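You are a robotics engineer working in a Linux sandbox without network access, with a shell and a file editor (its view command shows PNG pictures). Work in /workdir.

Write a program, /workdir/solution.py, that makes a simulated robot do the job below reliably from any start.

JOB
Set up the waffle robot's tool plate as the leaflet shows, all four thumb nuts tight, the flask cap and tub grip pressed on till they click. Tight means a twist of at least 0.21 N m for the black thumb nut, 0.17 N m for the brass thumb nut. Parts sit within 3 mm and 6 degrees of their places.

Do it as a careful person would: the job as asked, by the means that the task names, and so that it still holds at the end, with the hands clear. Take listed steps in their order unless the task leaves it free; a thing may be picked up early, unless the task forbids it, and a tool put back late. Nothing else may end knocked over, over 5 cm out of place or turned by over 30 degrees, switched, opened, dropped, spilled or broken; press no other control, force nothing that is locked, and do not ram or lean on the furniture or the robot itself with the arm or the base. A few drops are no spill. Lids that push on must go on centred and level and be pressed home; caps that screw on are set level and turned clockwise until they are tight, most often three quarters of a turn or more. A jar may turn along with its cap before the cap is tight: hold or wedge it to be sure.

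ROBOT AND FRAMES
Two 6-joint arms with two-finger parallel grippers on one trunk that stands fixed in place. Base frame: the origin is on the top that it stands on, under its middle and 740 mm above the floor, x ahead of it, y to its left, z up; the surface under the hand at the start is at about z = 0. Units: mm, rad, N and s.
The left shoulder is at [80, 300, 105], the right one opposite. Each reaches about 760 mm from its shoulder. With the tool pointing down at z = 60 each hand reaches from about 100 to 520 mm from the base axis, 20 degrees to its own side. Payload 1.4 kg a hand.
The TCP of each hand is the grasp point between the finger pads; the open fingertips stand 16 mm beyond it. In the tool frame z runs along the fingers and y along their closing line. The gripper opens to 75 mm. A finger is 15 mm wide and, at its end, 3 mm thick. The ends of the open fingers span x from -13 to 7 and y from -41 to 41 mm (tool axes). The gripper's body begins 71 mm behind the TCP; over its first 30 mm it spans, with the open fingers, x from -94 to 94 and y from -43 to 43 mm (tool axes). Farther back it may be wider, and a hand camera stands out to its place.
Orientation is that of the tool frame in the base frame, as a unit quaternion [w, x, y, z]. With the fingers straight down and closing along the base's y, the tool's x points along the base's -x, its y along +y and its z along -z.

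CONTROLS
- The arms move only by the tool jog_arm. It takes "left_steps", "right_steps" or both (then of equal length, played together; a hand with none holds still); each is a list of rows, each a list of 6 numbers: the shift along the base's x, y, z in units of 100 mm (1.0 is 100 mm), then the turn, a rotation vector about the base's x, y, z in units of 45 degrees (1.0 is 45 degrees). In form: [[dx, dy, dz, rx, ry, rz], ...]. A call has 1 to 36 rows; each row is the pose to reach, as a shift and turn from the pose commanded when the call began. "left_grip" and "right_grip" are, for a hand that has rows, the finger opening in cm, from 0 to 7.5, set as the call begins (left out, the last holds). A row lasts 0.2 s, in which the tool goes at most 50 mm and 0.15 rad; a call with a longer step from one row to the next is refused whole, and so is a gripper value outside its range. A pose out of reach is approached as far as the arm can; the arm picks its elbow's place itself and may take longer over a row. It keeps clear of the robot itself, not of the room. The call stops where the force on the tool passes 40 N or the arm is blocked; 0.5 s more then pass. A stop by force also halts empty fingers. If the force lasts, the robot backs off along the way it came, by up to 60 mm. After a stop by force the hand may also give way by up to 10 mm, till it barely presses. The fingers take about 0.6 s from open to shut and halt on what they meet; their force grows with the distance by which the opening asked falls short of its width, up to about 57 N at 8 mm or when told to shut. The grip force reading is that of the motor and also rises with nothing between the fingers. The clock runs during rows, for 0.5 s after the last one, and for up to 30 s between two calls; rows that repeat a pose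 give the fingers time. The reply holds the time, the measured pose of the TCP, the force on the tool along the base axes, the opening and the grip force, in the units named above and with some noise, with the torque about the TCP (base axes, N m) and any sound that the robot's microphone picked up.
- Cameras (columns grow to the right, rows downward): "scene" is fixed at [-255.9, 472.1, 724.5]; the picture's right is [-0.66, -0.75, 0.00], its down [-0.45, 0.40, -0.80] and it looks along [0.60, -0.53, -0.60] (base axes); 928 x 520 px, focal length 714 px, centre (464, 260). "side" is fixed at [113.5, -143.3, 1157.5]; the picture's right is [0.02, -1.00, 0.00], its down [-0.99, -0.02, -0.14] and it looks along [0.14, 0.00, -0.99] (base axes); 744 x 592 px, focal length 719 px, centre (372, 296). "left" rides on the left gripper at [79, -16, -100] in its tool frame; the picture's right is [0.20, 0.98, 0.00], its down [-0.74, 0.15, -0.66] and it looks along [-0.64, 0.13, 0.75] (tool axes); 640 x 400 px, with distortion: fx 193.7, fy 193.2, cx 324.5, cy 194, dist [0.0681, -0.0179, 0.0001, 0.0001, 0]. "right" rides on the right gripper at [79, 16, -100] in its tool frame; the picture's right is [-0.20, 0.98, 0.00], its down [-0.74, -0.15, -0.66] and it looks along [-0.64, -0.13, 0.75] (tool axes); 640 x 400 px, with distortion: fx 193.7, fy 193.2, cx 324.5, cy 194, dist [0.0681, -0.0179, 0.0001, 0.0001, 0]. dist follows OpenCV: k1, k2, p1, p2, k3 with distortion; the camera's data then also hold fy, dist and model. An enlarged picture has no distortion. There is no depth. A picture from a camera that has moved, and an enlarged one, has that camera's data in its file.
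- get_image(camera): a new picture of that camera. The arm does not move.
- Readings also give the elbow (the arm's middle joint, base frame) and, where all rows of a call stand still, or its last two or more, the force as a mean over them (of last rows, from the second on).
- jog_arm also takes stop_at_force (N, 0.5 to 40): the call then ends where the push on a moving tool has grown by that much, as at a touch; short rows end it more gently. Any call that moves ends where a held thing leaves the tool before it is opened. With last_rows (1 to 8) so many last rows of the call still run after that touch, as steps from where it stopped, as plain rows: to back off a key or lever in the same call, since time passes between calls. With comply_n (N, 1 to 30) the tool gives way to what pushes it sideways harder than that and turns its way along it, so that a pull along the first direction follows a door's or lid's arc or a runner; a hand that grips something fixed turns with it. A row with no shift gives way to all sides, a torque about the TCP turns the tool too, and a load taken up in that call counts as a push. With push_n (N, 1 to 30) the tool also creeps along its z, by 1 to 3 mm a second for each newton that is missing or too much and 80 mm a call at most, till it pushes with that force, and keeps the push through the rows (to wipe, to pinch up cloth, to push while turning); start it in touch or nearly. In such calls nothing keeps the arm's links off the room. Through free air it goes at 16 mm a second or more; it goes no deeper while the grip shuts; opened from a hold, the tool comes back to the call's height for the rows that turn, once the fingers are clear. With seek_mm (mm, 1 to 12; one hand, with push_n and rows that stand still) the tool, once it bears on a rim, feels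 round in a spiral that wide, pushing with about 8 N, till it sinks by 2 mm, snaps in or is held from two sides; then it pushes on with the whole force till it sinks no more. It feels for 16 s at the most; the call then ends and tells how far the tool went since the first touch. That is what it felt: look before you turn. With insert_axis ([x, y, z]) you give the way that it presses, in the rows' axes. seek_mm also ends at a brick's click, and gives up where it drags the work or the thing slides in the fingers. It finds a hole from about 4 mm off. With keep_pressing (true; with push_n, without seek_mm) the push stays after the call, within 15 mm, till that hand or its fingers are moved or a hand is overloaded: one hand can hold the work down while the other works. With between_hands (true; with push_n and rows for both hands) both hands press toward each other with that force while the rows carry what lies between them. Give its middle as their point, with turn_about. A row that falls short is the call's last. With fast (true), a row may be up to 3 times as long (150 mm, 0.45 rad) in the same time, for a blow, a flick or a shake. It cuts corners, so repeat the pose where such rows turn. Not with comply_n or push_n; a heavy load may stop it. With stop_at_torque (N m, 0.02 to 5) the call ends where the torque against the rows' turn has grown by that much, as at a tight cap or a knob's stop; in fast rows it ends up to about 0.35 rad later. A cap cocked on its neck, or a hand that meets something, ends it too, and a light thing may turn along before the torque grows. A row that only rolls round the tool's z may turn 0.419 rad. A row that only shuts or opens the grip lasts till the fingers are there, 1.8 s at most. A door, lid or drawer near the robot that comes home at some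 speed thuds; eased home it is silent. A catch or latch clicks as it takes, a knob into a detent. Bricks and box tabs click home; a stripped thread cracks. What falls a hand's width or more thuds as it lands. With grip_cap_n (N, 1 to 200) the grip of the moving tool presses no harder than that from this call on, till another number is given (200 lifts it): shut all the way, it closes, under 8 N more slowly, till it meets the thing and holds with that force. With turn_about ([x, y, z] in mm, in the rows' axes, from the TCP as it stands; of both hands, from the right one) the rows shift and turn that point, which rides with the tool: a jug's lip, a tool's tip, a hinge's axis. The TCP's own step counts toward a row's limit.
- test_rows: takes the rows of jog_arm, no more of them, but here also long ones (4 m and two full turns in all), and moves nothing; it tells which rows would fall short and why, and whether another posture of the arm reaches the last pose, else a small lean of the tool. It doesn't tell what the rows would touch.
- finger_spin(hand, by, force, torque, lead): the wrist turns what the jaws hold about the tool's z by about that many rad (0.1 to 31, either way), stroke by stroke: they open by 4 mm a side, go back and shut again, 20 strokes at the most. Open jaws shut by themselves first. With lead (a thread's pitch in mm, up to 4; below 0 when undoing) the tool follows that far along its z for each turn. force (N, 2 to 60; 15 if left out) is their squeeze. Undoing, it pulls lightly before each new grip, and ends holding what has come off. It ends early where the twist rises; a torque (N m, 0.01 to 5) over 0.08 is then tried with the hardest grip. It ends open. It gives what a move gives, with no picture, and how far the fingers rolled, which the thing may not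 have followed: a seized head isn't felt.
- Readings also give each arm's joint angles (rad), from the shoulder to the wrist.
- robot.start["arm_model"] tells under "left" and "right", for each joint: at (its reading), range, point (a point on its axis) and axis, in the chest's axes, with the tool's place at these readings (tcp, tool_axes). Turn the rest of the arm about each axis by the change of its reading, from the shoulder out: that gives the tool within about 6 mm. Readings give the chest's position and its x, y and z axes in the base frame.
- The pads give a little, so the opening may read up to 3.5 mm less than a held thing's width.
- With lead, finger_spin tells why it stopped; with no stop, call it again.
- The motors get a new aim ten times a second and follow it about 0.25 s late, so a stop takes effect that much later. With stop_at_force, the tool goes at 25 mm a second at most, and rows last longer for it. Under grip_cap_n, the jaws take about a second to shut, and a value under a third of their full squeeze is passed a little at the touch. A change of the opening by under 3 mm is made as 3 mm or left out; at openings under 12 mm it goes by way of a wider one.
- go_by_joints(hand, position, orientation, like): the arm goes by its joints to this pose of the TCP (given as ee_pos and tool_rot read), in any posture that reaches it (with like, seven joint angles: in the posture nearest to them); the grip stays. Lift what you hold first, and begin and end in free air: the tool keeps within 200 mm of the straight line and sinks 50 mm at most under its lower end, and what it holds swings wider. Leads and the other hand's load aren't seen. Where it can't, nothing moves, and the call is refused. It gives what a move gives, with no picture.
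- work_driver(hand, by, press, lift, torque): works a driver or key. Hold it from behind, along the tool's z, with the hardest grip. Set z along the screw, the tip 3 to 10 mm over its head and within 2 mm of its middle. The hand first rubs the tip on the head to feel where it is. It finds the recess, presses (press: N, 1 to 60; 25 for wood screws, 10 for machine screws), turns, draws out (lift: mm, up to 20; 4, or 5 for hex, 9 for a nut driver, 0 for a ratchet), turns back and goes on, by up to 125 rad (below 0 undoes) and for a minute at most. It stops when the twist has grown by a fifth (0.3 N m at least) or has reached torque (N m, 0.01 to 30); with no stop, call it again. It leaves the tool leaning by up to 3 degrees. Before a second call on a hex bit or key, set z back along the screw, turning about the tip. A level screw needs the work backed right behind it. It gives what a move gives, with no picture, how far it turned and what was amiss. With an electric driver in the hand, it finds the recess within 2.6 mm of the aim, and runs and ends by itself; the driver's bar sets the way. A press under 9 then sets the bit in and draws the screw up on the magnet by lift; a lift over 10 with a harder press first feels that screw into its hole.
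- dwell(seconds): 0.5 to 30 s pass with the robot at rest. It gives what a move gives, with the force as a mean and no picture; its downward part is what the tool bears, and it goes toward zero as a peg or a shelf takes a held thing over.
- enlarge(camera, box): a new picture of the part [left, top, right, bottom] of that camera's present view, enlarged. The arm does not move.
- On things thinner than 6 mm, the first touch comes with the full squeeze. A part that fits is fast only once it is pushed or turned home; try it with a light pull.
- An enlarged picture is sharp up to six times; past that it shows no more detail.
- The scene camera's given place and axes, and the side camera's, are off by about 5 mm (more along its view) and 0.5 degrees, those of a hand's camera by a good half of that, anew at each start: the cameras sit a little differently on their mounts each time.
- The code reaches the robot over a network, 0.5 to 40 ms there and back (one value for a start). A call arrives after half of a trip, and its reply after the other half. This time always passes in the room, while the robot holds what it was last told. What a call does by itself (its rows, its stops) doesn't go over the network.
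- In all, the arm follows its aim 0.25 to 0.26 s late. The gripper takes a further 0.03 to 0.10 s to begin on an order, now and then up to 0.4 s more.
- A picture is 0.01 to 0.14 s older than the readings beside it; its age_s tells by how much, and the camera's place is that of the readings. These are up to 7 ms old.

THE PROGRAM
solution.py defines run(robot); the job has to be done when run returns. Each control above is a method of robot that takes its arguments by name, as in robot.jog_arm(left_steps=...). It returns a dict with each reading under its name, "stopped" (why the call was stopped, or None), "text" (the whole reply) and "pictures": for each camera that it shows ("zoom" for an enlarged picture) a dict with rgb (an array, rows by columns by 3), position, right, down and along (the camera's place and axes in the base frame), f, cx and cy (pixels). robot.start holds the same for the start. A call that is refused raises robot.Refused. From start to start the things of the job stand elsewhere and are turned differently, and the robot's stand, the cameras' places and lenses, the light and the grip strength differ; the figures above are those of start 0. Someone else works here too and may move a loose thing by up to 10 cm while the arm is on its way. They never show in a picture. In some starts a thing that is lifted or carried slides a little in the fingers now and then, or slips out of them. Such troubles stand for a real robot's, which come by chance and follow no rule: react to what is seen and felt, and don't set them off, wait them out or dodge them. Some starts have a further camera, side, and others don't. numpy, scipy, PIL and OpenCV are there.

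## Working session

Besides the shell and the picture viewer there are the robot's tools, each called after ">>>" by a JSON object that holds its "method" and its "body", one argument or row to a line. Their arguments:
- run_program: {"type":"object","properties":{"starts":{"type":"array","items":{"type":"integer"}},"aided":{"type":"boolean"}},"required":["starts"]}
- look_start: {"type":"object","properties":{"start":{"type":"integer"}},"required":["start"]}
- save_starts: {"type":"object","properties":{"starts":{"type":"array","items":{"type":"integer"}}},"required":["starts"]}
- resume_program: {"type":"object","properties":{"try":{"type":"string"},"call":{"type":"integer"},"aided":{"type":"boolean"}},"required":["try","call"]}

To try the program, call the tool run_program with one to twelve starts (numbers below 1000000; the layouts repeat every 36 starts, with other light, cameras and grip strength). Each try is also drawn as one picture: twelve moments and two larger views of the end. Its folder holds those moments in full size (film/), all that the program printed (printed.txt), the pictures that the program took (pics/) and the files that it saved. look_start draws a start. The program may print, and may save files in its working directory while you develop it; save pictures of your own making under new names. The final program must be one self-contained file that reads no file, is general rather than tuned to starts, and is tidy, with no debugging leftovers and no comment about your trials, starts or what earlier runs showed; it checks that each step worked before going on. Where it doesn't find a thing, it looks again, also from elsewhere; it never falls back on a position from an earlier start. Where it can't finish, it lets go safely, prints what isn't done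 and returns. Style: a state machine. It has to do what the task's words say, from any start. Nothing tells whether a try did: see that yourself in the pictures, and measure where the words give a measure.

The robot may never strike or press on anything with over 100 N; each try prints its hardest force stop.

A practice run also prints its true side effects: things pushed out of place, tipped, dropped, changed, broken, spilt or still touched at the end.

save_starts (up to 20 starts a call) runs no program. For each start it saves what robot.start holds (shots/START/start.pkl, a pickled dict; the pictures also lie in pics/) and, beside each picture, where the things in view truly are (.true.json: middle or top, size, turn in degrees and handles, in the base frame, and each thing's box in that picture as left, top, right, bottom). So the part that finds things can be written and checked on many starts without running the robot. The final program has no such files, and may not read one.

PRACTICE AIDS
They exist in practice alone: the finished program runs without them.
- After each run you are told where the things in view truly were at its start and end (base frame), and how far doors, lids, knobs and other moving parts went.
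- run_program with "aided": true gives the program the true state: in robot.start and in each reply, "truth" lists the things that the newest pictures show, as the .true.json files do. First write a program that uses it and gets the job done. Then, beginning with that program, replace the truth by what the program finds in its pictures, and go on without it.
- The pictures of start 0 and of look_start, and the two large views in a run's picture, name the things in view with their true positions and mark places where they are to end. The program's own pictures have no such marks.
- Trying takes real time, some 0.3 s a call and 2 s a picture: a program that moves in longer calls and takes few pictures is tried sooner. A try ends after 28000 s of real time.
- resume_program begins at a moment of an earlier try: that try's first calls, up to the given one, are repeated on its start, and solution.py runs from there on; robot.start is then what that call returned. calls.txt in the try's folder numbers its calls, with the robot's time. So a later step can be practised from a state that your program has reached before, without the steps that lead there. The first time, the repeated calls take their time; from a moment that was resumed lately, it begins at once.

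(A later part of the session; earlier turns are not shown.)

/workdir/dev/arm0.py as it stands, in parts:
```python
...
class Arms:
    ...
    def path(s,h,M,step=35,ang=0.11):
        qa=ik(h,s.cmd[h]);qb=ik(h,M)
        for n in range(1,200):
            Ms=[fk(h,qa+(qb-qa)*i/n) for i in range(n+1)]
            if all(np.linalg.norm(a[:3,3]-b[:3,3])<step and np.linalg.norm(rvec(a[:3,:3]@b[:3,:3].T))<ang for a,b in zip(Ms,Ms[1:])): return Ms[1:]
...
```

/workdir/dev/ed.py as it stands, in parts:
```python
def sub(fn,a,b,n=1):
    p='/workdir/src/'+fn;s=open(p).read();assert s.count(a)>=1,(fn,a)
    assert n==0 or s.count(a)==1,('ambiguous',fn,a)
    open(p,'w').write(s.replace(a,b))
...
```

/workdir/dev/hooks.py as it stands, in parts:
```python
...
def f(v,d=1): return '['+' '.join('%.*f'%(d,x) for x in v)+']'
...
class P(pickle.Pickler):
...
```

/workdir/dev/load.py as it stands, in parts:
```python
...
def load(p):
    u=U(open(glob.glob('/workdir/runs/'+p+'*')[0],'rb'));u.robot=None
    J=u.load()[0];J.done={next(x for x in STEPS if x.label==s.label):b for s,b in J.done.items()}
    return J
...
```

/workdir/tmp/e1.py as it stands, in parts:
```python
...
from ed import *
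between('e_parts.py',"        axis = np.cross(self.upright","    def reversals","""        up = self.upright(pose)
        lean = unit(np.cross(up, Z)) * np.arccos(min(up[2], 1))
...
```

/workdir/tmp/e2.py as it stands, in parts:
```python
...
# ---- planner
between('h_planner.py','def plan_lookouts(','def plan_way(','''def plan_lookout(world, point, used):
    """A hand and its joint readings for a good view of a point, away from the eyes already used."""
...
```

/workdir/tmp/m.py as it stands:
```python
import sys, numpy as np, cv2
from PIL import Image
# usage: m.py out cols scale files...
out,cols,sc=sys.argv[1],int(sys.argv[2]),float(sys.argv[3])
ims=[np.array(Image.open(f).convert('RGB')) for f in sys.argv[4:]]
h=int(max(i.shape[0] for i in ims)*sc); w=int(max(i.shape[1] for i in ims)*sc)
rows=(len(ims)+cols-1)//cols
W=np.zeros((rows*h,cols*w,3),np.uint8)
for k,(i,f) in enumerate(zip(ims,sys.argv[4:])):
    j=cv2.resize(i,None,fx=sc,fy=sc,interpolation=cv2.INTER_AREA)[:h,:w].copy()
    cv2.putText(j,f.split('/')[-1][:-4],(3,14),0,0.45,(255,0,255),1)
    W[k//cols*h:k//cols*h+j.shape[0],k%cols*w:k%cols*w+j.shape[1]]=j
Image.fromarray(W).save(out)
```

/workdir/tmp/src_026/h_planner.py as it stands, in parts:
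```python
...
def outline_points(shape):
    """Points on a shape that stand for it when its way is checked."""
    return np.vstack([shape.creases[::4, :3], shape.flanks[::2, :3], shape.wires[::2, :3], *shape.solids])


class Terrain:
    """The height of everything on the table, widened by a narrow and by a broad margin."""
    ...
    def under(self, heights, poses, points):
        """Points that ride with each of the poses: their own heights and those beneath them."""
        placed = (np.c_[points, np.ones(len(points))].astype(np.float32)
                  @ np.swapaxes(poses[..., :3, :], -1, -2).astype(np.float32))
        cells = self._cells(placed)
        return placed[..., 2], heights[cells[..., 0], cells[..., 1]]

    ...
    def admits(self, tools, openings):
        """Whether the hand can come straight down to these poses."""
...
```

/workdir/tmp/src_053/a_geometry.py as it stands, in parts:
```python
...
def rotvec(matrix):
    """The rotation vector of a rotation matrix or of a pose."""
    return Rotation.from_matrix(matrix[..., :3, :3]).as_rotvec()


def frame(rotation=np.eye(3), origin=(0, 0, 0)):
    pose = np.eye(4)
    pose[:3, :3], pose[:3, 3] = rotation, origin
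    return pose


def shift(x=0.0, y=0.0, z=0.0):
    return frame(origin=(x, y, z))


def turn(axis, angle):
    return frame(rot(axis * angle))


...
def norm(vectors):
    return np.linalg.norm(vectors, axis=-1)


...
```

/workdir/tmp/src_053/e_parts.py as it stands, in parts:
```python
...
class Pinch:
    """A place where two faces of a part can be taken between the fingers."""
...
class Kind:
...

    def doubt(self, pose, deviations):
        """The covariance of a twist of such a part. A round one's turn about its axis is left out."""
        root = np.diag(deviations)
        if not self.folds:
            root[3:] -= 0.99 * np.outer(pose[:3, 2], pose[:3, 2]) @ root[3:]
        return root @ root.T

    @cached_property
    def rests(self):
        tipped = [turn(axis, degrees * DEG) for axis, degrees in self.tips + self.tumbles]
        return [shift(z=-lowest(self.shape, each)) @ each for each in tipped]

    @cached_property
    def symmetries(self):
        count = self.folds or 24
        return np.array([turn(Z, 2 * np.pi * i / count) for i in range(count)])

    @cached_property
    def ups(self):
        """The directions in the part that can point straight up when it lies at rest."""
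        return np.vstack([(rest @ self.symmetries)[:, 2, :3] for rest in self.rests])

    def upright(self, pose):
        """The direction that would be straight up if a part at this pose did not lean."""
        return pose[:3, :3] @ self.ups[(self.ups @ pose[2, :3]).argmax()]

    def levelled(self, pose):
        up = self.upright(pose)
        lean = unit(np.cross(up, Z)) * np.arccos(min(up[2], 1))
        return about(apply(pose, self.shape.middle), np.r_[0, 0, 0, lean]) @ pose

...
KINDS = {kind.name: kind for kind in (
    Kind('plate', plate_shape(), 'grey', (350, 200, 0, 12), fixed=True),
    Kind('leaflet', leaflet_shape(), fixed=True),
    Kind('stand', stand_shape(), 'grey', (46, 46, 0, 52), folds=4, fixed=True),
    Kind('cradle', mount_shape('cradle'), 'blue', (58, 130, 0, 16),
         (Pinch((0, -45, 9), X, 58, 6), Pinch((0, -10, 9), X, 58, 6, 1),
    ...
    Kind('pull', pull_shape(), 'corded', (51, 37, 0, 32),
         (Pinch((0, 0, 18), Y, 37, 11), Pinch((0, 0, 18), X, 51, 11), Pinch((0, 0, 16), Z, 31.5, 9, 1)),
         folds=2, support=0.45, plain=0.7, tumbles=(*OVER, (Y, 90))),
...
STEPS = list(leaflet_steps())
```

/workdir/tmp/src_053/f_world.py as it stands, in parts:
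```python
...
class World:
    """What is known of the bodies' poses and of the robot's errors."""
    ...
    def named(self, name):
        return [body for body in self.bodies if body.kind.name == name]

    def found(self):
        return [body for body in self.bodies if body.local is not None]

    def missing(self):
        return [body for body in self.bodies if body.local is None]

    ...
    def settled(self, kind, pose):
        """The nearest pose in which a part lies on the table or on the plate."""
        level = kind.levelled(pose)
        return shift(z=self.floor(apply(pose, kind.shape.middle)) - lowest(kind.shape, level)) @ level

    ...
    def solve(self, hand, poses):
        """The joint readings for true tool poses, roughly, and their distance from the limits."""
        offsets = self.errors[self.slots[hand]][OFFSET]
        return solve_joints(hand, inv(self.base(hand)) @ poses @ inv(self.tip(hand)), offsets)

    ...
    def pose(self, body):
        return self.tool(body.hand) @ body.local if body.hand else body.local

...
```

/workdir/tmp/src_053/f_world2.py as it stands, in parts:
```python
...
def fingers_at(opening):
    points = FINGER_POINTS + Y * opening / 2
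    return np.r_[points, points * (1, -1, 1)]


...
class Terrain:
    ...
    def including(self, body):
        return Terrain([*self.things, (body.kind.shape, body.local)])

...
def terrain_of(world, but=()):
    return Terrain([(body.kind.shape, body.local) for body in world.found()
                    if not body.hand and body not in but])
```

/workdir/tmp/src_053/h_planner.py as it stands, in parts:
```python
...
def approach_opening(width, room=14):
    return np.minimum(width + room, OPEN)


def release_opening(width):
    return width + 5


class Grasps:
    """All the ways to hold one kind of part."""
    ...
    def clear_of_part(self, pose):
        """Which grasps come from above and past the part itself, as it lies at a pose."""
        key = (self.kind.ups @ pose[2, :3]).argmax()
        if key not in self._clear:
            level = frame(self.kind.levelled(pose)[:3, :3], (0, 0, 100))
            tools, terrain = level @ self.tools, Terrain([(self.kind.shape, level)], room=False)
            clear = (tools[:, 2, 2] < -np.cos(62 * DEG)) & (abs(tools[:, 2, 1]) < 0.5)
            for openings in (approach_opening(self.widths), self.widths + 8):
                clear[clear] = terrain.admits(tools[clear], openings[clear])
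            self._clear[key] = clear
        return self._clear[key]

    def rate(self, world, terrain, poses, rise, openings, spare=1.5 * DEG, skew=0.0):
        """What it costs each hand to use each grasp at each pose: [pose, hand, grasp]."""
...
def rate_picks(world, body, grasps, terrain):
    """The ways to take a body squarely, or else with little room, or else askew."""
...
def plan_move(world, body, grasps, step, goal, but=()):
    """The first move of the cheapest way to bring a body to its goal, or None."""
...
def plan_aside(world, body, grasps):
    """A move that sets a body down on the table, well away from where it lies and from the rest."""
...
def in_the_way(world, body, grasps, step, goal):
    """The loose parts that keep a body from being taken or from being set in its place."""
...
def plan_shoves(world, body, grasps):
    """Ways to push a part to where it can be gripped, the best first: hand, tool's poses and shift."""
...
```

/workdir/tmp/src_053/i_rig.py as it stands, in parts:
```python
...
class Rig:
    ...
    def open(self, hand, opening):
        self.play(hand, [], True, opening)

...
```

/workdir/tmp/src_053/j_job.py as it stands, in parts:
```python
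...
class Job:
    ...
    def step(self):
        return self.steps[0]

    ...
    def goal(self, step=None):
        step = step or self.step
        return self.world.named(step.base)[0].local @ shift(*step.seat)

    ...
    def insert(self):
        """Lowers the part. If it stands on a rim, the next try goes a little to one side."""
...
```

```bash
cd /workdir; cat > tmp/t.py <<'EOF'
import sys;sys.path.insert(0,'/workdir/dev')
from load import *
J=load('054_start76/s0815_choose');w=J.world;b=w.named('pull')[0];g=J.grasps[b.kind];step=J.step;goal=J.goal();kind=b.kind
for o in w.found():
    if not o.fitted: print(o.kind.name,f(o.local[:3,3]),f(rotvec(o.local)/DEG))
print('offsets',f(w.errors[w.slots['right']][OFFSET]/DEG),len(w.shunned))
terrain=terrain_of(w,but=[b]);twins=kind.symmetries;P=rate_picks(w,b,g,terrain)
print(np.isfinite(P.costs).sum(),P.skew/DEG)
ends=g.rate(w,terrain,goal@twins,step.travel+8,release_opening(g.widths),3*DEG)
print(np.isfinite(ends).sum())
print(plan_move(w,b,g,step,goal))
for tw_ in b.local@twins:
  cl=g.clear_of_part(tw_)
  for i in np.nonzero(cl)[0]:
    T=tw_@g.tools[i];j,sp=w.solve('right',T)
    if sp>-3*DEG: print(g.widths[i],f(T[:3,3],0),f(T[:3,2],2),f(j/DEG,0),'%.1f'%(sp/DEG),'body %.0f'%terrain.gap(terrain.broad,T,BODY_POINTS),'fing %.0f'%terrain.gap(terrain.narrow,T,fingers_at(g.widths[i]+14)))
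EOF
python3 tmp/t.py | head -60; python3 tmp/m.py tmp/o.jpg 2 1 runs/054_start76/v209.jpg runs/054_start76/v210.jpg
```

```text
plate [316.4 -246.1 0.1] [-0.0 0.0 -89.8]
leaflet [603.2 -266.1 -3.7] [0.9 -1.1 -86.3]
stand [497.9 -545.8 -0.0] [-0.0 -0.0 0.2]
pull [617.3 -544.6 -1.7] [-3.2 1.9 -113.6]
offsets [0.1 0.2 -0.2 -0.7 0.1 -2.6] 0
6 -10.0
40
Move(hand='right', grasp=array([[ 0.  ,  1.  ,  0.  ,  0.  ],
       [ 0.77,  0.  , -0.64,  3.09],
       [-0.64,  0.  , -0.77, 21.68],
       [ 0.  ,  0.  ,  0.  ,  1.  ]]), centre=array([ 0,  0, 18,  1]), width=np.float64(51.0), twin=array([[-1., -0.,  0.,  0.],
       [ 0., -1.,  0.,  0.],
       [ 0.,  0.,  1.,  0.],
       [ 0.,  0.,  0.,  1.]]), skew=np.float64(-0.17453292519943295), opening=np.float64(73.72664625997164), target=array([[ -0.88,   0.47,   0.  , 133.48],
       [ -0.47,  -0.88,   0.  , -43.19],
       [  0.  ,   0.  ,   1.  ,   0.  ],
       [  0.  ,   0.  ,   0.  ,   1.  ]]), final=np.False_)
51.0 [615 -543 19] [0.77 -0.35 -0.54] [-23 44 -4 -96 -1 4] 17.3 body -58 fing 4
51.0 [613 -542 20] [0.77 -0.35 -0.54] [-23 44 -4 -96 -1 4] 17.5 body -57 fing 6
51.0 [611 -542 21] [0.77 -0.35 -0.54] [-23 43 -3 -96 -1 4] 17.6 body -56 fing 7
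51.0 [615 -543 20] [0.67 -0.31 -0.68] [-23 49 -20 -75 -1 4] 12.0 body -35 fing 4
51.0 [614 -543 21] [0.67 -0.31 -0.68] [-23 49 -20 -75 -1 4] 12.1 body -33 fing 5
51.0 [612 -542 22] [0.67 -0.31 -0.68] [-23 48 -19 -75 -1 4] 12.3 body -32 fing 6
51.0 [616 -543 20] [0.55 -0.26 -0.80] [-23 60 -45 -51 -1 3] 3.6 body -11 fing 3
51.0 [615 -543 22] [0.55 -0.26 -0.80] [-23 59 -45 -51 -2 3] 3.8 body -10 fing 5
51.0 [613 -542 23] [0.55 -0.26 -0.80] [-23 59 -44 -51 -2 3] 4.0 body -8 fing 6
```

View /workdir/tmp/o.jpg

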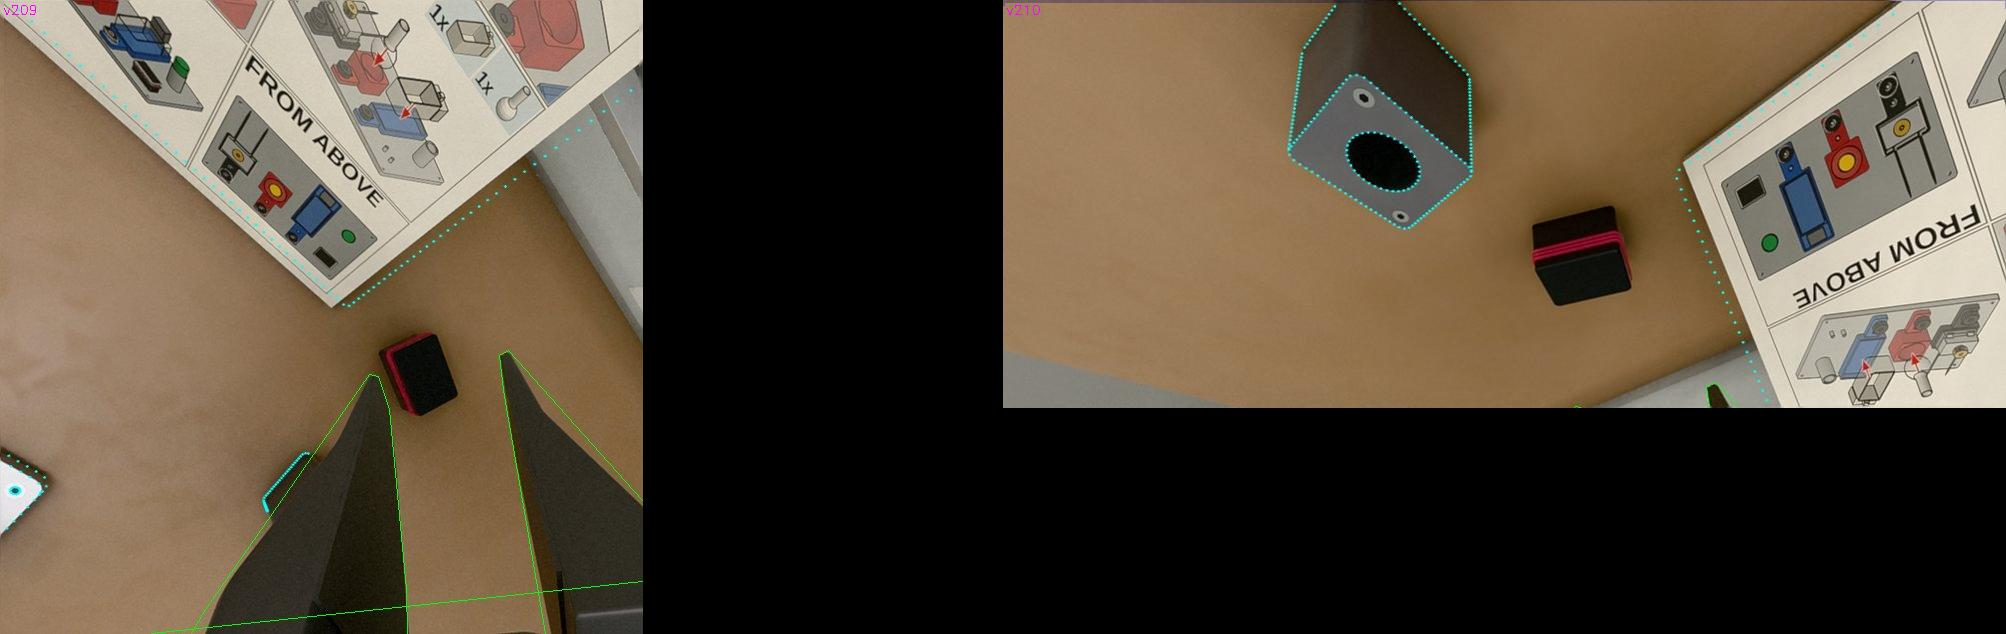

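```bash
cd /workdir; cat > tmp/t.py <<'EOF'
import sys;sys.path.insert(0,'/workdir/dev')
from load import *
for p in sorted(glob.glob('/workdir/runs/054_start76/s08*_choose.pkl')):
  J=load(p[14:]);w=J.world;b=w.named('pull')[0];g=J.grasps[b.kind];step=J.step;goal=J.goal();kind=b.kind
  terrain=terrain_of(w,but=[b]);P=rate_picks(w,b,g,terrain);t=time.time()
  m=plan_move(w,b,g,step,goal)
  print(p[-16:],b.local is not None and f(b.local[:3,3]),np.isfinite(P.costs).sum(),P.skew/DEG,m is not None,'%.1fs'%(time.time()-t),g._clear.keys(),[v.sum() for v in g._clear.values()])
  around=terrain.including(b)
  print('   ',[(s,int(np.isfinite(g.rate(w,around,b.local@kind.symmetries,5,approach_opening(g.widths,14+50*abs(s)*DEG),0.5*DEG,s*DEG)).sum())) for s in (5,-5,-10,-15,-20,-25,-30,20,30,40,-40)])
EOF
python3 tmp/t.py | head -60; grep -n "def pull_shape" -A12 src/c_shapes.py;  grep -n "def stand_shape" -A12 src/c_shapes.py
```

```text
s0803_choose.pkl [616.6 -543.7 -0.0] 0 -40.0 False 0.2s dict_keys([np.int64(0)]) [np.int64(40)]
    [(5, 0), (-5, 0), (-10, 0), (-15, 0), (-20, 0), (-25, 0), (-30, 0), (20, 0), (30, 0), (40, 0), (-40, 0)]
s0815_choose.pkl [617.3 -544.6 -1.7] 6 -10.0 True 0.5s dict_keys([np.int64(0)]) [np.int64(77)]
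    [(5, 0), (-5, 4), (-10, 6), (-15, 6), (-20, 5), (-25, 3), (-30, 3), (20, 0), (30, 0), (40, 0), (-40, 0)]
s0827_choose.pkl [616.8 -543.9 -0.3] 0 -40.0 False 0.2s dict_keys([np.int64(0)]) [np.int64(39)]
    [(5, 0), (-5, 0), (-10, 0), (-15, 0), (-20, 0), (-25, 0), (-30, 0), (20, 0), (30, 0), (40, 0), (-40, 0)]
s0839_choose.pkl [617.1 -543.9 -0.2] 0 -40.0 False 0.3s dict_keys([np.int64(0)]) [np.int64(39)]
    [(5, 0), (-5, 0), (-10, 0), (-15, 0), (-20, 0), (-25, 0), (-30, 0), (20, 0), (30, 0), (40, 0), (-40, 0)]
s0851_choose.pkl [617.1 -543.9 -0.2] 0 -40.0 False 0.2s dict_keys([np.int64(0)]) [np.int64(39)]
    [(5, 0), (-5, 0), (-10, 0), (-15, 0), (-20, 0), (-25, 0), (-30, 0), (20, 0), (30, 0), (40, 0), (-40, 0)]
s0863_choose.pkl [616.9 -543.8 -0.3] 0 -40.0 False 0.2s dict_keys([np.int64(0)]) [np.int64(39)]
    [(5, 0), (-5, 0), (-10, 0), (-15, 0), (-20, 0), (-25, 0), (-30, 0), (20, 0), (30, 0), (40, 0), (-40, 0)]
289:def pull_shape():
290-    shape = Shape()
291-    shape.block(0, 0, 50, 36, 25, 31.5, 4, rings=('top',))
292-    shape.block(0, 0, 50, 36, 0, 19.5, 4, rings=('foot',))
293-    shape.block(0, 0, 52.6, 38.6, 19.5, 25, 5)
294-    return shape
295-
296-
297-def brush_shape():
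298-    shape = Shape()
299-    shape.rod(0, 0, 30, 48, 71.5)
300-    shape.rod(0, 0, 22, 38, 48, rings=('foot',))
301-    shape.flank(0, 0, (8, 6), (0, 24))
316:def stand_shape():
317-    shape = Shape()
318-    shape.block(0, 0, 46, 46, 0, 52, 4)
319-    shape.disc(0, 0, 24, 52, 'rim')
320-    return shape
321-
322-
323-def leaflet_shape(width=423.0, depth=157.0, height=260.0):
324-    shape = Shape(6.0)
325-    face = [(-width / 2, 0, 0), (width / 2, 0, 0), (width / 2, depth, height),
326-            (-width / 2, depth, height)]
327-    for start, end in zip(face, face[1:] + face[:1]):
328-        shape.line(start, end)
```

```bash
cd /workdir; cat tmp/p.py; cat tmp/mc.py; cat dev/data.py | head -80
```

```text
import sys; sys.path.insert(0,'/workdir/dev')
from data import *
from h_planner import *
PY=[-150,150,-250,-150,-250,-150,50,250,-250,-150,-150,-150,-150,150]
GR=[(476,-342),(684,-79),(446,-361),(490,-314),(551,-334),(439,-50),(624,-186),(442,373),(517,-488),(464,-142),(550,-458),(536,-398),(449,-265),(455,268)]
G={n:Grasps(k) for n,k in KINDS.items() if k.pinches}
for st in map(int,sys.argv[1:]):
    w=World([],{h:np.zeros(6) for h in SIDES})
    for n,M in truth(st): [b for b in w.named(n) if b.local is None][0].local=M
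    P=shift(315,PY[st])@turn(Z,-np.pi/2);w.named('plate')[0].local=P
    w.named('stand')[0].local=shift(495,PY[st]-300);w.named('leaflet')[0].local=P@shift(-30,265)
    w.named('grip')[0].local=shift(*GR[st])@turn(Z,st*1.)@shift(y=13.5)@KINDS['grip'].rests[0]
    t=time.time();out=[]
    for s in leaflet_steps():
        goal=w.named(s.base)[0].local@shift(*s.seat)
        b=[b for b in w.named(s.part) if not b.fitted][0];txt=s.part+':'
        for i in range(5):
            m=plan_move(w,b,G[s.part],s,goal)
            if m is None: txt+='NONE(%d,%d)'%tuple(b.local[:2,3]);break
            T=b.local@m.twin@m.grasp;T2=m.target@m.grasp
            tl=lambda T:round(np.degrees(np.arcsin(-T[2,0])))
            txt+='%s%d/%d'%(m.hand[0],m.width,tl(T))+('>%d'%tl(T2) if tl(T2)!=tl(T) else '')+('s%d'%np.degrees(m.skew) if m.skew else '')+','
            b.local=m.target
            if m.final: break
        b.local=goal;b.fitted=True;out.append(txt[:-1])
    print(st,round(time.time()-t),' '.join(out),flush=True)
"""every kind in every rest at random places must reach its goal"""
import sys; sys.path.insert(0,'/workdir/dev')
from data import *
from h_planner import *
from multiprocessing import Pool
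PY=[-150,150,-250,-150,-250,-150,50,250,-250,-150,-150,-150,-150,150]
G={n:Grasps(k) for n,k in KINDS.items() if k.pinches}
STEPS=list(leaflet_steps())
def one(a):
    si,ri,seed=a;s=STEPS[si];rng=np.random.default_rng(seed*1000+si*10+ri)
    py=rng.choice([-250,-150,-50,50,150,250])
    w=World([],{h:np.zeros(6) for h in SIDES})
    P=shift(315,py)@turn(Z,-np.pi/2);w.named('plate')[0].local=P
    w.named('stand')[0].local=shift(495,py-300);w.named('leaflet')[0].local=P@shift(-30,265)
    for t in STEPS[:si]:
        b=[b for b in w.named(t.part) if not b.fitted][0];b.local=w.named(t.base)[0].local@shift(*t.seat);b.fitted=True
    b=[b for b in w.named(s.part) if not b.fitted][0];k=b.kind
    goal=w.named(s.base)[0].local@shift(*s.seat)
    T=terrain_of(w);pts=outline_points(k.shape)
    while 1:
        M=shift(rng.uniform(170,520),rng.uniform(-480,480))@turn(Z,rng.uniform(0,7))@k.rests[ri]
        fl=T.under(T.bare,M,pts)[1].min();ce=T.under(T.narrow,M,pts)[1].max()
        if ce-fl<1 and fl<13: M[2,3]+=fl;break
    b.local=M;txt='%d,%d '%tuple(M[:2,3]);t=time.time()
    for i in range(6):
        m=plan_move(w,b,G[s.part],s,goal)
        if m is None: txt+='NONE';break
        b.local=m.target;txt+='%s%d%s>'%(m.hand[0],m.width,'s' if m.skew else '')+('F' if m.final else str(k.rest_index(b.local)))+' '
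        if m.final: break
    else: txt+='LOOP'
    return s.part,ri,txt,time.time()-t
if __name__=='__main__':
    names=sys.argv[2:];n=int(sys.argv[1])
    first={}
    for i,s in enumerate(STEPS): first[s.part]=i
    jobs=[(i,r,seed) for p,i in first.items() if not names or p in names for r in range(len(KINDS[p].rests)) for seed in range(n)]
    R={}
    with Pool(2) as pool:
        for p,r,txt,t in pool.imap(one,jobs): R.setdefault((p,r),[]).append((txt,t))
    for (p,r),L in R.items():
        bad=[t for t,_ in L if 'NONE' in t or 'LOOP' in t]
        print(p,r,'moves %.1f'%np.mean([t.count('>') for t,_ in L]),'t %.1f'%np.mean([t for _,t in L]),'bad %d/%d'%(len(bad),len(L)),bad[:4])
import sys,glob,json,pickle,os,time
sys.path.insert(0,'/workdir/src')
from f_world import *
from PIL import Image
np.set_printoptions(precision=2,suppress=True,linewidth=200)
NAMES={'fork dock':('dock',27.5),'flask holder':('holder',27.5),'tub cradle':('cradle',27.5),'fork body':('body',0),'fork skewer':('skewer',-44),'fork clamp':('clamp',0),'small flask':('flask',0),'small batter tub':('tub',0),'corded pull block':('pull',0),'oil brush':('brush',0),'black thumb nut':('nut',0),'brass thumb nut':('brass',0),'flask cap':('cap',0)}
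def truth(st):
    out={}
    for f in glob.glob(f'/workdir/shots/{st%36}/pics/*.true.json'):
        for t in json.load(open(f))['things']:
            if t['name'] not in NAMES: continue
            n,dy=NAMES[t['name']];out[n,tuple(t['centre'])]=shift(*t['centre'][:2],0)@turn(Z,t['yaw']*DEG)@shift(y=dy)
    return [(k[0],M) for k,M in out.items()]
def load(st):
    f=f'/workdir/tmp/sv_{st}.pkl'
    if not os.path.exists(f):
        L=pickle.load(open(glob.glob(f'/workdir/runs/00[78]_start{st}/log.pkl')[0],'rb'))
        pickle.dump([dict(cam=e['cam'],pic=stitch(e['base'],e['tiles']),read=e['read']) for e in L],open(f,'wb'))
    return pickle.load(open(f,'rb'))
def mkview(w,e):
    v=View(e['cam'],e['pic'])
    for h in SIDES: w.follow(h,solve_joints(h,v.given@inv(camera_mount(h)) if h==e['cam'] else read_pose(e['read'],h))[0])
    if v.camera in SIDES:
        v.joints=w.joints[v.camera]
        if w.fingers[v.camera].misses==0 and not getattr(w,'cal'+v.camera,0): setattr(w,'cal'+v.camera,w.observe_fingers(v))
        w.fingers[v.camera].misses=0;back=inv(w.mount(v.camera))
        v.screens=[(PALM,back)]+[(FINGERS[s],back@shift(y=s*37.5)) for s in (1,-1)]
    w.aim(v);block_robot(v,{h:w.links(h) for h in SIDES});return v
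def newworld(L): return World([e['cam'] for e in L if e['cam'] not in SIDES],{h:np.zeros(6) for h in SIDES})
def draw(w,v,sc=1,extra=()):
    im=(255*(v.rgb/255.)**.8).astype(np.uint8);im[v.blocked>0]=im[v.blocked>0]*(.7,.7,1)
    im=cv2.resize(im,None,fx=sc,fy=sc,interpolation=cv2.INTER_CUBIC)
    def dots(P,c):
        u,z=v.project(P)
        for p in u[(z>10)&v.within(u)]: cv2.circle(im,tuple(int(round(x*16)) for x in (p+.5)*sc-.5),12,c,-1,cv2.LINE_AA,4)
    for b in w.found(): dots(w.shown_edges(v,b)[:,:3],(0,255,255) if not b.misses else (255,0,255))
    for sh,M in v.screens:
        for s in sh.solids:
            u,z=v.project(apply(v.pose@M,s));u=u[z>10]
            if len(u)>2: cv2.polylines(im,[cv2.convexHull((np.clip(u,-1e4,1e4)*sc).astype(np.int32))],True,(0,255,0),1)
    for P in extra: dots(P,(255,0,0))
    return im
def save(im,f): Image.fromarray(im).save(f)
STARTS=list(range(14))
```

```bash
cd /workdir; cat > tmp/e.py <<'EOF'
import sys;sys.path.insert(0,'/workdir/dev')
from ed import *
sub('e_parts.py','''    @cached_property
    def ups(self):
        """The directions in the part that can point straight up when it lies at rest."""
        return np.vstack([(rest @ self.symmetries)[:, 2, :3] for rest in self.rests])

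    def upright(self, pose):
        """The direction that would be straight up if a part at this pose did not lean."""
        return pose[:3, :3] @ self.ups[(self.ups @ pose[2, :3]).argmax()]
''','''    @cached_property
    def stances(self):
        """Each of its rests in each of its symmetries."""
        return np.concatenate([rest @ self.symmetries for rest in self.rests])

    def stance_index(self, pose):
        return (self.stances[:, 2, :3] @ pose[2, :3]).argmax()

    def upright(self, pose):
        """The direction that would be straight up if a part at this pose did not lean."""
        return pose[:3, :3] @ self.stances[self.stance_index(pose), 2, :3]
''')
sub('h_planner.py',"key = (self.kind.ups @ pose[2, :3]).argmax()","key = self.kind.stance_index(pose)")
sub('h_planner.py',"level = frame(self.kind.levelled(pose)[:3, :3], (0, 0, 100))","level = shift(z=100) @ self.kind.stances[key]")
EOF
python3 tmp/e.py; grep -n "\.ups" src/*.py; cat > tmp/t.py <<'EOF'
import sys;sys.path.insert(0,'/workdir/dev')
from load import *
for n,k in KINDS.items():
    if not k.pinches: continue
    g=Grasps(k);out=[]
    for r in k.rests:
        c=[]
        for room in (8,9,10,14):
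            cs=[]
            for yaw in (0,20,45,67):
                level=shift(z=100)@turn(Z,yaw*DEG)@r;tools=level@g.tools;T=Terrain([(k.shape,level)],room=False)
                clear=(tools[:,2,2]<-np.cos(62*DEG))&(abs(tools[:,2,1])<.5)
                for o in (approach_opening(g.widths),approach_opening(g.widths,room)): clear[clear]=T.admits(tools[clear],o[clear])
                cs.append(clear.sum())
            c.append('%d(%d)'%(cs[0],min(cs)))
        out.append(' '.join(c))
    print(n,' | '.join(out))
EOF
python3 tmp/t.py
```

```text
cradle 247(247) 247(247) 247(247) 247(247)
holder 195(193) 195(194) 195(194) 195(194)
dock 147(137) 147(133) 147(129) 147(138)
nut 78(78) 78(78) 78(78) 78(78) | 78(78) 78(78) 78(78) 78(78) | 78(78) 78(78) 78(78) 78(78)
body 156(156) 156(156) 156(156) 156(156) | 78(78) 78(78) 78(78) 78(78) | 78(78) 78(78) 78(78) 78(78)
skewer 332(328) 332(328) 332(328) 332(328)
clamp 78(78) 78(78) 78(78) 78(78) | 39(39) 39(39) 39(39) 39(39) | 78(78) 78(78) 78(78) 78(78) | 39(39) 39(39) 39(39) 39(39)
brass 78(78) 78(78) 78(78) 78(78) | 78(78) 78(78) 78(78) 78(78) | 78(78) 78(78) 78(78) 78(78)
tub 216(214) 216(214) 216(215) 216(215)
flask 39(39) 39(39) 39(39) 39(39) | 33(33) 33(33) 33(33) 33(33)
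grip 156(156) 156(156) 156(156) 156(156) | 117(117) 117(117) 117(117) 117(117) | 117(117) 117(117) 117(117) 117(117) | 117(117) 117(117) 117(117) 117(117)
cap 78(78) 78(78) 78(78) 78(78) | 78(78) 78(78) 78(78) 78(78) | 78(78) 78(78) 78(78) 78(78)
brush 78(78) 78(78) 78(78) 78(78) | 72(72) 72(72) 72(72) 72(72) | 78(78) 78(78) 78(78) 78(78)
pull 78(35) 78(78) 78(78) 78(78) | 117(106) 117(117) 117(117) 117(117) | 78(45) 78(78) 78(78) 78(78) | 117(101) 117(117) 117(117) 117(117)
```

```bash
cd /workdir; cat > tmp/e.py <<'EOF'
import sys;sys.path.insert(0,'/workdir/dev')
from ed import *
sub('h_planner.py',"self.widths + 8):","self.widths + 10):")
sub('e_parts.py',"(Pinch((0, 0, 18), Y, 37, 11), Pinch((0, 0, 18), X, 51, 11), Pinch((0, 0, 16), Z, 31.5, 9, 1)),",
"(Pinch((0, 0, 18), Y, 37, 11), Pinch((0, 0, 18), X, 51, 11), Pinch((0, 0, 24), Y, 37, 9, 3),\n          Pinch((0, 0, 24), X, 51, 9, 3), Pinch((0, 0, 16), Z, 31.5, 9, 1)),")
EOF
python3 tmp/e.py
cat > tmp/lay.py <<'EOF'
"""collect one surveyed layout per number, plus arm errors of all runs"""
import sys;sys.path.insert(0,'/workdir/dev')
from load import *
L={};E=[]
for run in sorted(glob.glob('/workdir/runs/0[3-9]*_start*')):
    ps=sorted(glob.glob(run+'/s*_choose.pkl'));st=int(run.split('start')[1])%36
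    if not ps: continue
    try:
        J=load(ps[0][14:]);w=J.world
        if not J.done and not w.missing(): L[st]=[(b.kind.name,b.local) for b in w.bodies]
        if len(ps)>10: w=load(ps[-1][14:]).world;E.append(w.errors[:84].copy())
    except Exception as e: pass
pickle.dump((L,E),open('/workdir/tmp/layouts.pkl','wb'));print(sorted(L),len(E))
E=np.array(E).reshape(-1,42);print('offset sd',f(E[:,OFFSET].std(0)/DEG),'max',f(abs(E[:,OFFSET]).max(0)/DEG),'base',f(E[:,BASE][:,:3].std(0)))
EOF
python3 tmp/lay.py
cat > tmp/mc2.py <<'EOF'
"""known layouts x arm errors x a person's move: can every part be planned?"""
import sys;sys.path.insert(0,'/workdir/dev')
from load import *
from multiprocessing import Pool
L,E=pickle.load(open('/workdir/tmp/layouts.pkl','rb'))
G={n:Grasps(k) for n,k in KINDS.items() if k.pinches}
def free(w,b,M):
    T=terrain_of(w,but=[b]);return T.under(T.broad,M,outline_points(b.kind.shape))[1].max()<1
def one(a):
    st,seed,moves=a;rng=np.random.default_rng(seed*100+st)
    w=World([],{h:np.zeros(6) for h in SIDES});w.errors[:84]=E[rng.integers(len(E))]*rng.choice([-1,1])
    for b,(n,M) in zip(w.bodies,L[st]): b.local=M if b.kind.fixed else w.settled(b.kind,M)
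    out=[]
    for s in STEPS:
        goal=w.named(s.base)[0].local@shift(*s.seat)
        b=min([b for b in w.named(s.part) if not b.fitted],key=lambda b:norm((b.local-goal)[:2,3]));txt=''
        if moves:
            for _ in range(20):
                a=rng.uniform(0,7);M=shift(*rng.uniform(30,100)*np.array([np.cos(a),np.sin(a)]))@b.local
                if free(w,b,M): b.local=M;break
        p0=b.local[:2,3]
        for i in range(7):
            m=plan_move(w,b,G[s.part],s,goal)
            if m is None:
                for o in in_the_way(w,b,G[s.part],s,goal):
                    m2=plan_aside(w,o,G[o.kind.name])
                    if m2: o.local=m2.target;txt+='A';break
                else:
                    sh=plan_shoves(w,b,G[s.part])
                    if not sh: txt+='NONE';break
                    b.local=shift(*sh[0][2])@b.local;txt+='P'
                continue
            txt+='s' if m.skew else 't' if m.opening<m.width+7 and m.opening<74 else '.'
            if m.final: break
            b.local=m.target
        else: txt+='LOOP'
        if txt.strip('.') or len(txt)>3: out.append('%s(%d,%d):%s'%(s.part,*p0,txt))
        b.local=goal;b.fitted=True
    return st,seed,out
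if __name__=='__main__':
    n,moves=int(sys.argv[1]),int(sys.argv[2]);sts=[int(x) for x in sys.argv[3:]] or sorted(L);R={}
    with Pool(2) as pool:
        for st,seed,out in pool.imap(one,[(st,seed,moves) for st in sts for seed in range(n)]): R.setdefault(st,[]).extend(out)
    import collections
    for st,o in R.items():
        if moves: o=[x for x in o if 'NONE' in x or 'LOOP' in x]
        print(st,dict(collections.Counter(o)))
EOF
time python3 tmp/mc2.py 4 0
```

```text
[0, 1, 2, 3, 4, 5, 6, 7, 8, 9, 10, 11, 12, 13, 14, 15, 16, 17, 18, 19] 39
offset sd [0.4 0.4 0.4 2.4 1.3 2.4] max [1.1 1.2 1.7 5.6 2.9 4.9] base [8.3 3.0 1.9]
0 {}
1 {}
2 {'tub(532,-636):t.': 1, 'tub(532,-636):s.': 3}
3 {}
4 {'pull(616,-543):s.': 4}
5 {}
6 {'grip(621,-190):s..': 4}
7 {}
8 {}
9 {}
10 {}
11 {}
12 {}
13 {}
14 {'grip(615,-408):s..': 4}
15 {}
16 {}
17 {}
18 {}
19 {'brass(139,316):P.': 4}
real	3m50.972s
user	7m3.385s
sys	0m17.882s
```

```bash
cd /workdir; time python3 tmp/mc2.py 4 1
```

```text
0 {}
1 {'grip(707,-79):NONE': 1, 'grip(666,3):NONE': 1}
2 {}
3 {}
4 {'pull(686,-572):NONE': 1, 'pull(678,-533):NONE': 1}
5 {}
6 {}
7 {}
8 {}
9 {}
10 {}
11 {}
12 {}
13 {}
14 {}
15 {}
16 {}
17 {}
18 {}
19 {}
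real	5m40.157s
user	10m30.336s
sys	0m19.644s
```

```bash
cd /workdir; cat src/d_views.py
```

```text
from c_shapes import *

# ------------------------------------------------------------------------------------- views


def picture_pose(picture):
    axes = np.array([picture['right'], picture['down'], picture['along']], float).T
    left, _, right = np.linalg.svd(axes)
    return frame(left @ right, picture['position'])


def lens_matrix(picture):
    return np.array([[picture['f'], 0, picture['cx'] - 0.5],
                     [0, picture.get('fy', picture['f']), picture['cy'] - 0.5], [0, 0, 1]])


def stitch(whole, tiles):
    """One undistorted picture from enlarged tiles, with the exposure of the whole picture."""
    focal = float(np.median([tile['f'] for tile in tiles]))
    starts = [-np.array([tile['cx'], tile['cy']]) / tile['f'] for tile in tiles]
    ends = [start + np.array(tile['rgb'].shape[1::-1]) / tile['f']
            for start, tile in zip(starts, tiles)]
    low, high = np.min(starts, 0), np.max(ends, 0)
    result = dict(whole, f=focal, fy=focal, cx=-low[0] * focal, cy=-low[1] * focal)
    size = tuple(int(extent) for extent in (high - low) * focal)

    def warped(picture):
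        lens = np.array(picture.get('dist', np.zeros(5)))
        u, v = cv2.initUndistortRectifyMap(lens_matrix(picture), lens, None, lens_matrix(result),
                                           size, cv2.CV_32F)
        height, width = picture['rgb'].shape[:2]
        rgb = cv2.remap(picture['rgb'], u, v, cv2.INTER_CUBIC, borderMode=cv2.BORDER_REPLICATE)
        return rgb.astype(np.float32), np.minimum(np.minimum(u, width - 1 - u),
                                                  np.minimum(v, height - 1 - v))

    backdrop, depth = warped(whole)
    total, weights = backdrop * 1e-3, np.full(depth.shape, 1e-3, np.float32)
    for tile in tiles:
        rgb, inside = warped(tile)
        shared = ((inside > 0) & (depth > 0) & (rgb[..., 0] < 240))[::4, ::4]
        gain = (backdrop[::4, ::4][shared].sum(0) + 1) / (rgb[::4, ::4][shared].sum(0) + 1)
        weight = np.clip(inside, 0, 30) ** 2
        total += rgb * gain * weight[..., None]
        weights += weight
    result['rgb'] = np.clip(total / weights[..., None], 0, 255).astype(np.uint8)
    result['blank'] = (weights < 0.5) & (depth < 0)
    return result


class View:
    """An undistorted picture with the present estimate of its camera's pose."""

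    def __init__(self, camera, picture):
        self.camera = camera
        self.given = picture_pose(picture)
        self.pose = self.given
        self.focal, self.centre = picture['f'], lens_matrix(picture)[:2, 2]
        self.rgb = picture['rgb']
        self.size = np.array(self.rgb.shape[1::-1])
        self.blocked = picture.get('blank', np.zeros(self.rgb.shape[:2])).astype(np.uint8)
        self.screens = []  # (shape, pose in the camera's frame) of the camera's own hand
        self.cache = {}

    @property
    def eye(self):
        return self.pose[:3, 3]

    def project(self, points):
        """Pixels and depths of points."""
        local = (points - self.eye) @ self.pose[:3, :3]
        depth = np.maximum(local[..., 2], 1e-3)
        return local[..., :2] / depth[..., None] * self.focal + self.centre, depth

    def scale_at(self, point):
        """Pixels for each mm at a point."""
        return self.focal / max(self.project(point)[1], 30.0)

    def lookup(self, image, pixels):
        """The image's values at the pixels; it may be a reduced copy of the picture."""
        ratio = image.shape[1] / self.size[0]
        u = np.clip((pixels[..., 0] + 0.5) * ratio, 0, image.shape[1] - 1).astype(np.int32)
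        v = np.clip((pixels[..., 1] + 0.5) * ratio, 0, image.shape[0] - 1).astype(np.int32)
        return image[v, u]

    def within(self, pixels, margin=3):
        return ((pixels > margin) & (pixels < self.size - 1 - margin)).all(-1)

    def shows(self, points):
        """Which points lie in the picture, clear of the robot's arms."""
        pixels, depth = self.project(points)
        return self.within(pixels) & (depth > 20) & (self.lookup(self.blocked, pixels) == 0)

    def fill(self, image, corners, value=1):
        """Paints the outline of a convex solid."""
        pixels, depth = self.project(corners)
        pixels = np.clip(pixels[depth > 10], -3e4, 3e4)
        if len(pixels) > 2:
            cv2.fillConvexPoly(image, cv2.convexHull(pixels.round().astype(np.int32)), value)

    def smooth(self, sigma):
        if ('smooth', sigma) not in self.cache:
            blurred = cv2.GaussianBlur(self.rgb.astype(np.float32), (0, 0), sigma)
            self.cache['smooth', sigma] = blurred
        return self.cache['smooth', sigma]

    def edge_field(self, blur):
        """Edges as vectors at twice their normal's angle, spread over about so many pixels."""
        level = int(np.clip(round(2 * np.log2(max(blur, 1.0))), 0, 11))
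        if ('field', level) not in self.cache:
            sigma = 2 ** (level / 2)
            step = max(1, int(sigma / 2))
            image = self._thin_edges()
            if step > 1:
                image = cv2.resize(image, None, fx=1 / step, fy=1 / step,
                                   interpolation=cv2.INTER_AREA)
            image = cv2.GaussianBlur(image, (0, 0), sigma / step) * (2.5 * sigma)
            image /= np.maximum(1, np.hypot(image[..., :1], image[..., 1:]))
            image[[0, -1]], image[:, [0, -1]] = 0, 0
            self.cache['field', level] = np.ascontiguousarray(image).view(np.complex64)[..., 0]
        return self.cache['field', level]

    def _thin_edges(self):
        if 'thin' not in self.cache:
            image = self.smooth(1.2)
            floor = cv2.transform(image, np.full((1, 3), 0.05 / 3))[..., None] + 4
            gx, gy = (cv2.Sobel(image, -1, *order) * 0.225 / floor for order in ((1, 0), (0, 1)))
            thin = cv2.Canny((gx * 200).astype(np.int16), (gy * 200).astype(np.int16), 50, 90,
                             L2gradient=True)
            where = np.nonzero((thin > 0) & (self.blocked == 0))
            gx, gy = gx[where], gy[where]
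            xx, xy, yy = (gx * gx).sum(1), (gx * gy).sum(1), (gy * gy).sum(1)
            self.cache['thin'] = np.zeros((*thin.shape, 2), np.float32)
            self.cache['thin'][where] = np.c_[xx - yy, 2 * xy] / (xx + yy + 0.6)[:, None]
        return self.cache['thin']

    def nearest_edges(self, pixels, normals, reach):
        """How far along each normal the likeliest edge lies (pixels), and its strength (0 to 1)."""
        sigma, step = (0.7, 0.5) if reach < 5 else (1.2, 1.0) if reach < 12 else (2.0, 2.0)
        count = int(np.ceil(reach / step)) + 2
        offsets = np.arange(-count, count + 1) * step
        line = pixels[:, None] + normals[:, None] * offsets[:, None]
        profile = 0
        for aside in (-1.5, 0, 1.5):
            spots = (line + aside * sigma * normals[:, None, ::-1] * (1, -1)).astype(np.float32)
            profile = profile + cv2.remap(self.smooth(sigma), spots, None, cv2.INTER_LINEAR,
                                          borderMode=cv2.BORDER_REPLICATE) / 3
        slope = norm(profile[:, 2:] - profile[:, :-2]) * (sigma + 0.6) / (2 * step)
        before, here, after, offsets = slope[:, :-2], slope[:, 1:-1], slope[:, 2:], offsets[2:-2]
        contrast = (here / (profile[:, 2:-2].mean(2) * 0.05 + 4)) ** 2
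        strength = np.where((here >= before) & (here > after), contrast / (contrast + 1), 0)
        merit = strength * (here / (here.max(1, keepdims=True) + 1e-6)) ** 0.3
        best = np.arange(len(pixels)), (merit * np.exp(-1.4 * (offsets / reach) ** 2)).argmax(1)
        bend = np.minimum(before[best] - 2 * here[best] + after[best], -1e-6)
        fraction = np.clip(0.5 * (before[best] - after[best]) / bend, -0.5, 0.5)
        return offsets[best[1]] + step * fraction, strength[best]


def visible_edges(view, shape, pose, others=()):
    """Points and tangents (six columns) of the edges that a posed shape shows in a view."""
    points, tangents = shape.edges(apply(inv(pose), view.eye))
    edges = np.c_[apply(pose, points), tangents @ pose[:3, :3].T]
    sight = unit(edges[:, :3] - view.eye)
    edges = edges[view.shows(edges[:, :3]) & (abs((sight * edges[:, 3:]).sum(1)) < 0.96)]
    screens = [(other, view.pose @ place, 1.0) for other, place in view.screens]
    for other, place, grow in screens + [(*each, 0.3) for each in others]:
        if len(edges):
            back = inv(place)
            edges = edges[~other.hides(apply(back, edges[:, :3]), apply(back, view.eye), grow)]
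    return edges


def moved(edges, motion):
    return np.c_[apply(motion, edges[:, :3]), edges[:, 3:] @ motion[:3, :3].T]


def about(point, twist):
    """The motion of a twist about a point."""
    return nudged(shift(*point), twist) @ shift(*-point)


def edge_normals(view, edges):
    """The edges' pixels, their normals in the picture, and the pixels that a mm moves them."""
    pixels, depth = view.project(edges[:, :3])
    normals = unit(view.project(edges[:, :3] + 0.1 * edges[:, 3:])[0] - pixels)[:, ::-1] * (-1, 1)
    axes = view.pose[:3, :3]
    off_axis = ((pixels - view.centre) * normals).sum(1)[:, None]
    return pixels, normals, (normals @ axes[:, :2].T * view.focal - off_axis * axes[:, 2]) / depth[:, None]


def doubled(normals):
    """Multiplying an edge field by these and taking the real part tells how well it agrees."""
    return ((normals[..., 0] - 1j * normals[..., 1]) ** 2).astype(np.complex64)


def edge_spread(view, edges, centre, cov):
    """The standard deviation (pixels) that an uncertain twist gives the edges' places."""
    gains = edge_normals(view, edges)[2]
    rows = np.c_[gains, np.cross(edges[:, :3] - centre, gains)]
    return float(np.sqrt(np.percentile(((rows @ cov) * rows).sum(1), 90)))


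def search(view, edges, centre, cov):
    """The likely twist about a centre that lays the edges best on those of the picture."""
    spread = edge_spread(view, edges, centre, cov)
    finest = max(1.5, 0.6 * view.scale_at(centre))
    if spread < finest:
        return np.zeros(6)
    random = np.random.default_rng(0)
    edges = edges[random.permutation(len(edges))[:260]]
    agreement = doubled(edge_normals(view, edges)[1])
    values, vectors = np.linalg.eigh(cov)
    root = vectors * np.sqrt(np.maximum(values, 0))
    seeds, width, count = np.zeros((1, 6)), 1.2, 3000 if spread > 5 * finest else 800
    while True:
        blur = max(finest, spread * width / 4.5)
        draws = np.r_[seeds, np.repeat(seeds, count // len(seeds), 0)]
        draws[len(seeds):] += width * random.standard_normal((len(draws) - len(seeds), 6))
        twists = draws @ root.T
        turns = Rotation.from_rotvec(twists[:, 3:]).as_matrix()
        points = (edges[:, :3] - centre) @ turns.transpose(0, 2, 1) + centre + twists[:, None, :3]
        scores = (view.lookup(view.edge_field(blur), view.project(points)[0]) * agreement).real
        order = np.argsort(0.002 * (draws ** 2).sum(1) - scores.mean(1))
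        if spread * width < 1.5 * finest:
            return twists[order[0]]
        seeds, width, count = draws[order[:12]], width / 2.2, 720


@dataclass
class Fit:
    """Where a picture puts some edges."""
    motion: np.ndarray  # takes them from where they were expected to where they are seen
    information: np.ndarray  # of a further twist about the moved centre
    pull: np.ndarray  # the information times the further twist that the picture alone asks for
    support: float  # the share of the edges that the picture shows


def refine(view, edges, centre, cov, start, rounds=(2.5, 2.0, 1.5, 1.2, 1.0, 1.0)):
    """Fits edges to a picture by a twist that is expected within cov of the start."""
    scale = view.scale_at(centre)
    twist, unit_reach = np.zeros(6), max(2.0, 0.8 * scale)
    for widen in rounds:
        motion = about(centre + start[:3], twist) @ about(centre, start)
        now = moved(edges, motion)
        pixels, normals, gains = edge_normals(view, now)
        offsets, strengths = view.nearest_edges(pixels, normals, unit_reach * widen)
        closeness = 1 / (1 + (offsets / (0.35 * unit_reach * widen)) ** 2)
        weights = strengths * closeness / (3 * (0.4 ** 2 + (0.12 * scale) ** 2))
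        rows = np.c_[gains, np.cross(now[:, :3] - apply(motion, centre), gains)]
        information, pull = rows.T @ (rows * weights[:, None]), rows.T @ (weights * offsets)
        twist = np.linalg.solve(np.eye(6) + cov @ information, cov @ (pull + information @ twist))
    near = np.exp(-(offsets / (0.6 * unit_reach)) ** 4)
    return Fit(motion, information, pull, float(np.mean(np.minimum(1, 1.6 * strengths) * near)))


def ball_points(centre, radius):
    return centre + radius * unit(grid(*[(-1, 0, 1)] * 3))


def block_robot(view, links):
    """Marks where the arms (their links' frames, by hand) and the camera pole hide the table."""
    rods = [((0, 0, 0), (0, 0, 60), 60), ((0, 0, 60), (-300, 0, 800), 35)]
    for hand, frames in links.items():
        yaw, upper, elbow, pitch, swing, roll, tool = frames[:, :3, 3]
        rods += [(yaw * (1, 1, 0), yaw, 48), (upper, elbow, 55)]
        if hand != view.camera:
            knee = apply(frames[2], (20, 0, 60))
            rods += [(elbow, knee, 60), (knee, pitch, 45), (pitch, swing, 50),
                     (swing, apply(frames[4], (90, 0, 0)), 40),
                     (roll, apply(frames[6], (-44, 0, -75)), 50),
                     (apply(frames[6], (-30, -45, -60)), apply(frames[6], (-30, 45, -60)), 50),
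                     (apply(frames[6], (0, -25, -10)), apply(frames[6], (0, 25, -10)), 30),
                     (apply(frames[6], (0, 0, -115)), apply(frames[6], (88, 0, -111)), 32)]
    for start, end, radius in rods:
        stops = np.linspace(start, end, 5)
        for pair in zip(stops, stops[1:]):
            view.fill(view.blocked, np.vstack([ball_points(stop, radius) for stop in pair]))
```

```bash
cd /workdir; python3 - <<'EOF'
import sys,resource
r=lambda:resource.getrusage(0).ru_maxrss//1024
print(r());import numpy;print('np',r());import cv2;print('cv2',r());import scipy.spatial.transform;print('scipy',r())
sys.path.insert(0,'/workdir/src');import j_job;print('job',r())
EOF
python3 - <<'EOF'
from PIL import Image
import glob
for f in sorted(glob.glob('/workdir/runs/054_start72/v0*.jpg'))[:12]: print(Image.open(f).size,end=' ')
EOF
cat src/a_geometry.py | head -30
```

```text
10
np 27
cv2 42
scipy 77
job 97
(1701, 1082) (1768, 1406) (974, 666) (1052, 681) (1115, 681) (1594, 470) (974, 666) (973, 636) (1105, 670) (640, 397) (640, 397) (640, 397) """Sets up the waffle robot's tool plate as its leaflet shows.

The parts are found by fitting edge models to the cameras' pictures. One Kalman filter holds
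their poses together with the errors of both arms and of all cameras, and every picture refines
it. A planner picks grasps and stopovers, and a state machine takes the parts through the
leaflet's steps, checking each one. Lengths are in mm and angles in rad.
"""
import copy
import itertools
from dataclasses import dataclass
from functools import cached_property

import cv2
import numpy as np
from scipy.spatial import ConvexHull
from scipy.spatial.transform import Rotation

# ---------------------------------------------------------------------------------- geometry

DEG = np.pi / 180
X, Y, Z = np.eye(3)


def rot(vector):
    """The rotation matrix of a rotation vector."""
    return cv2.Rodrigues(np.array(vector, float))[0]


def rotvec(matrix):
    """The rotation vector of a rotation matrix or of a pose."""
```

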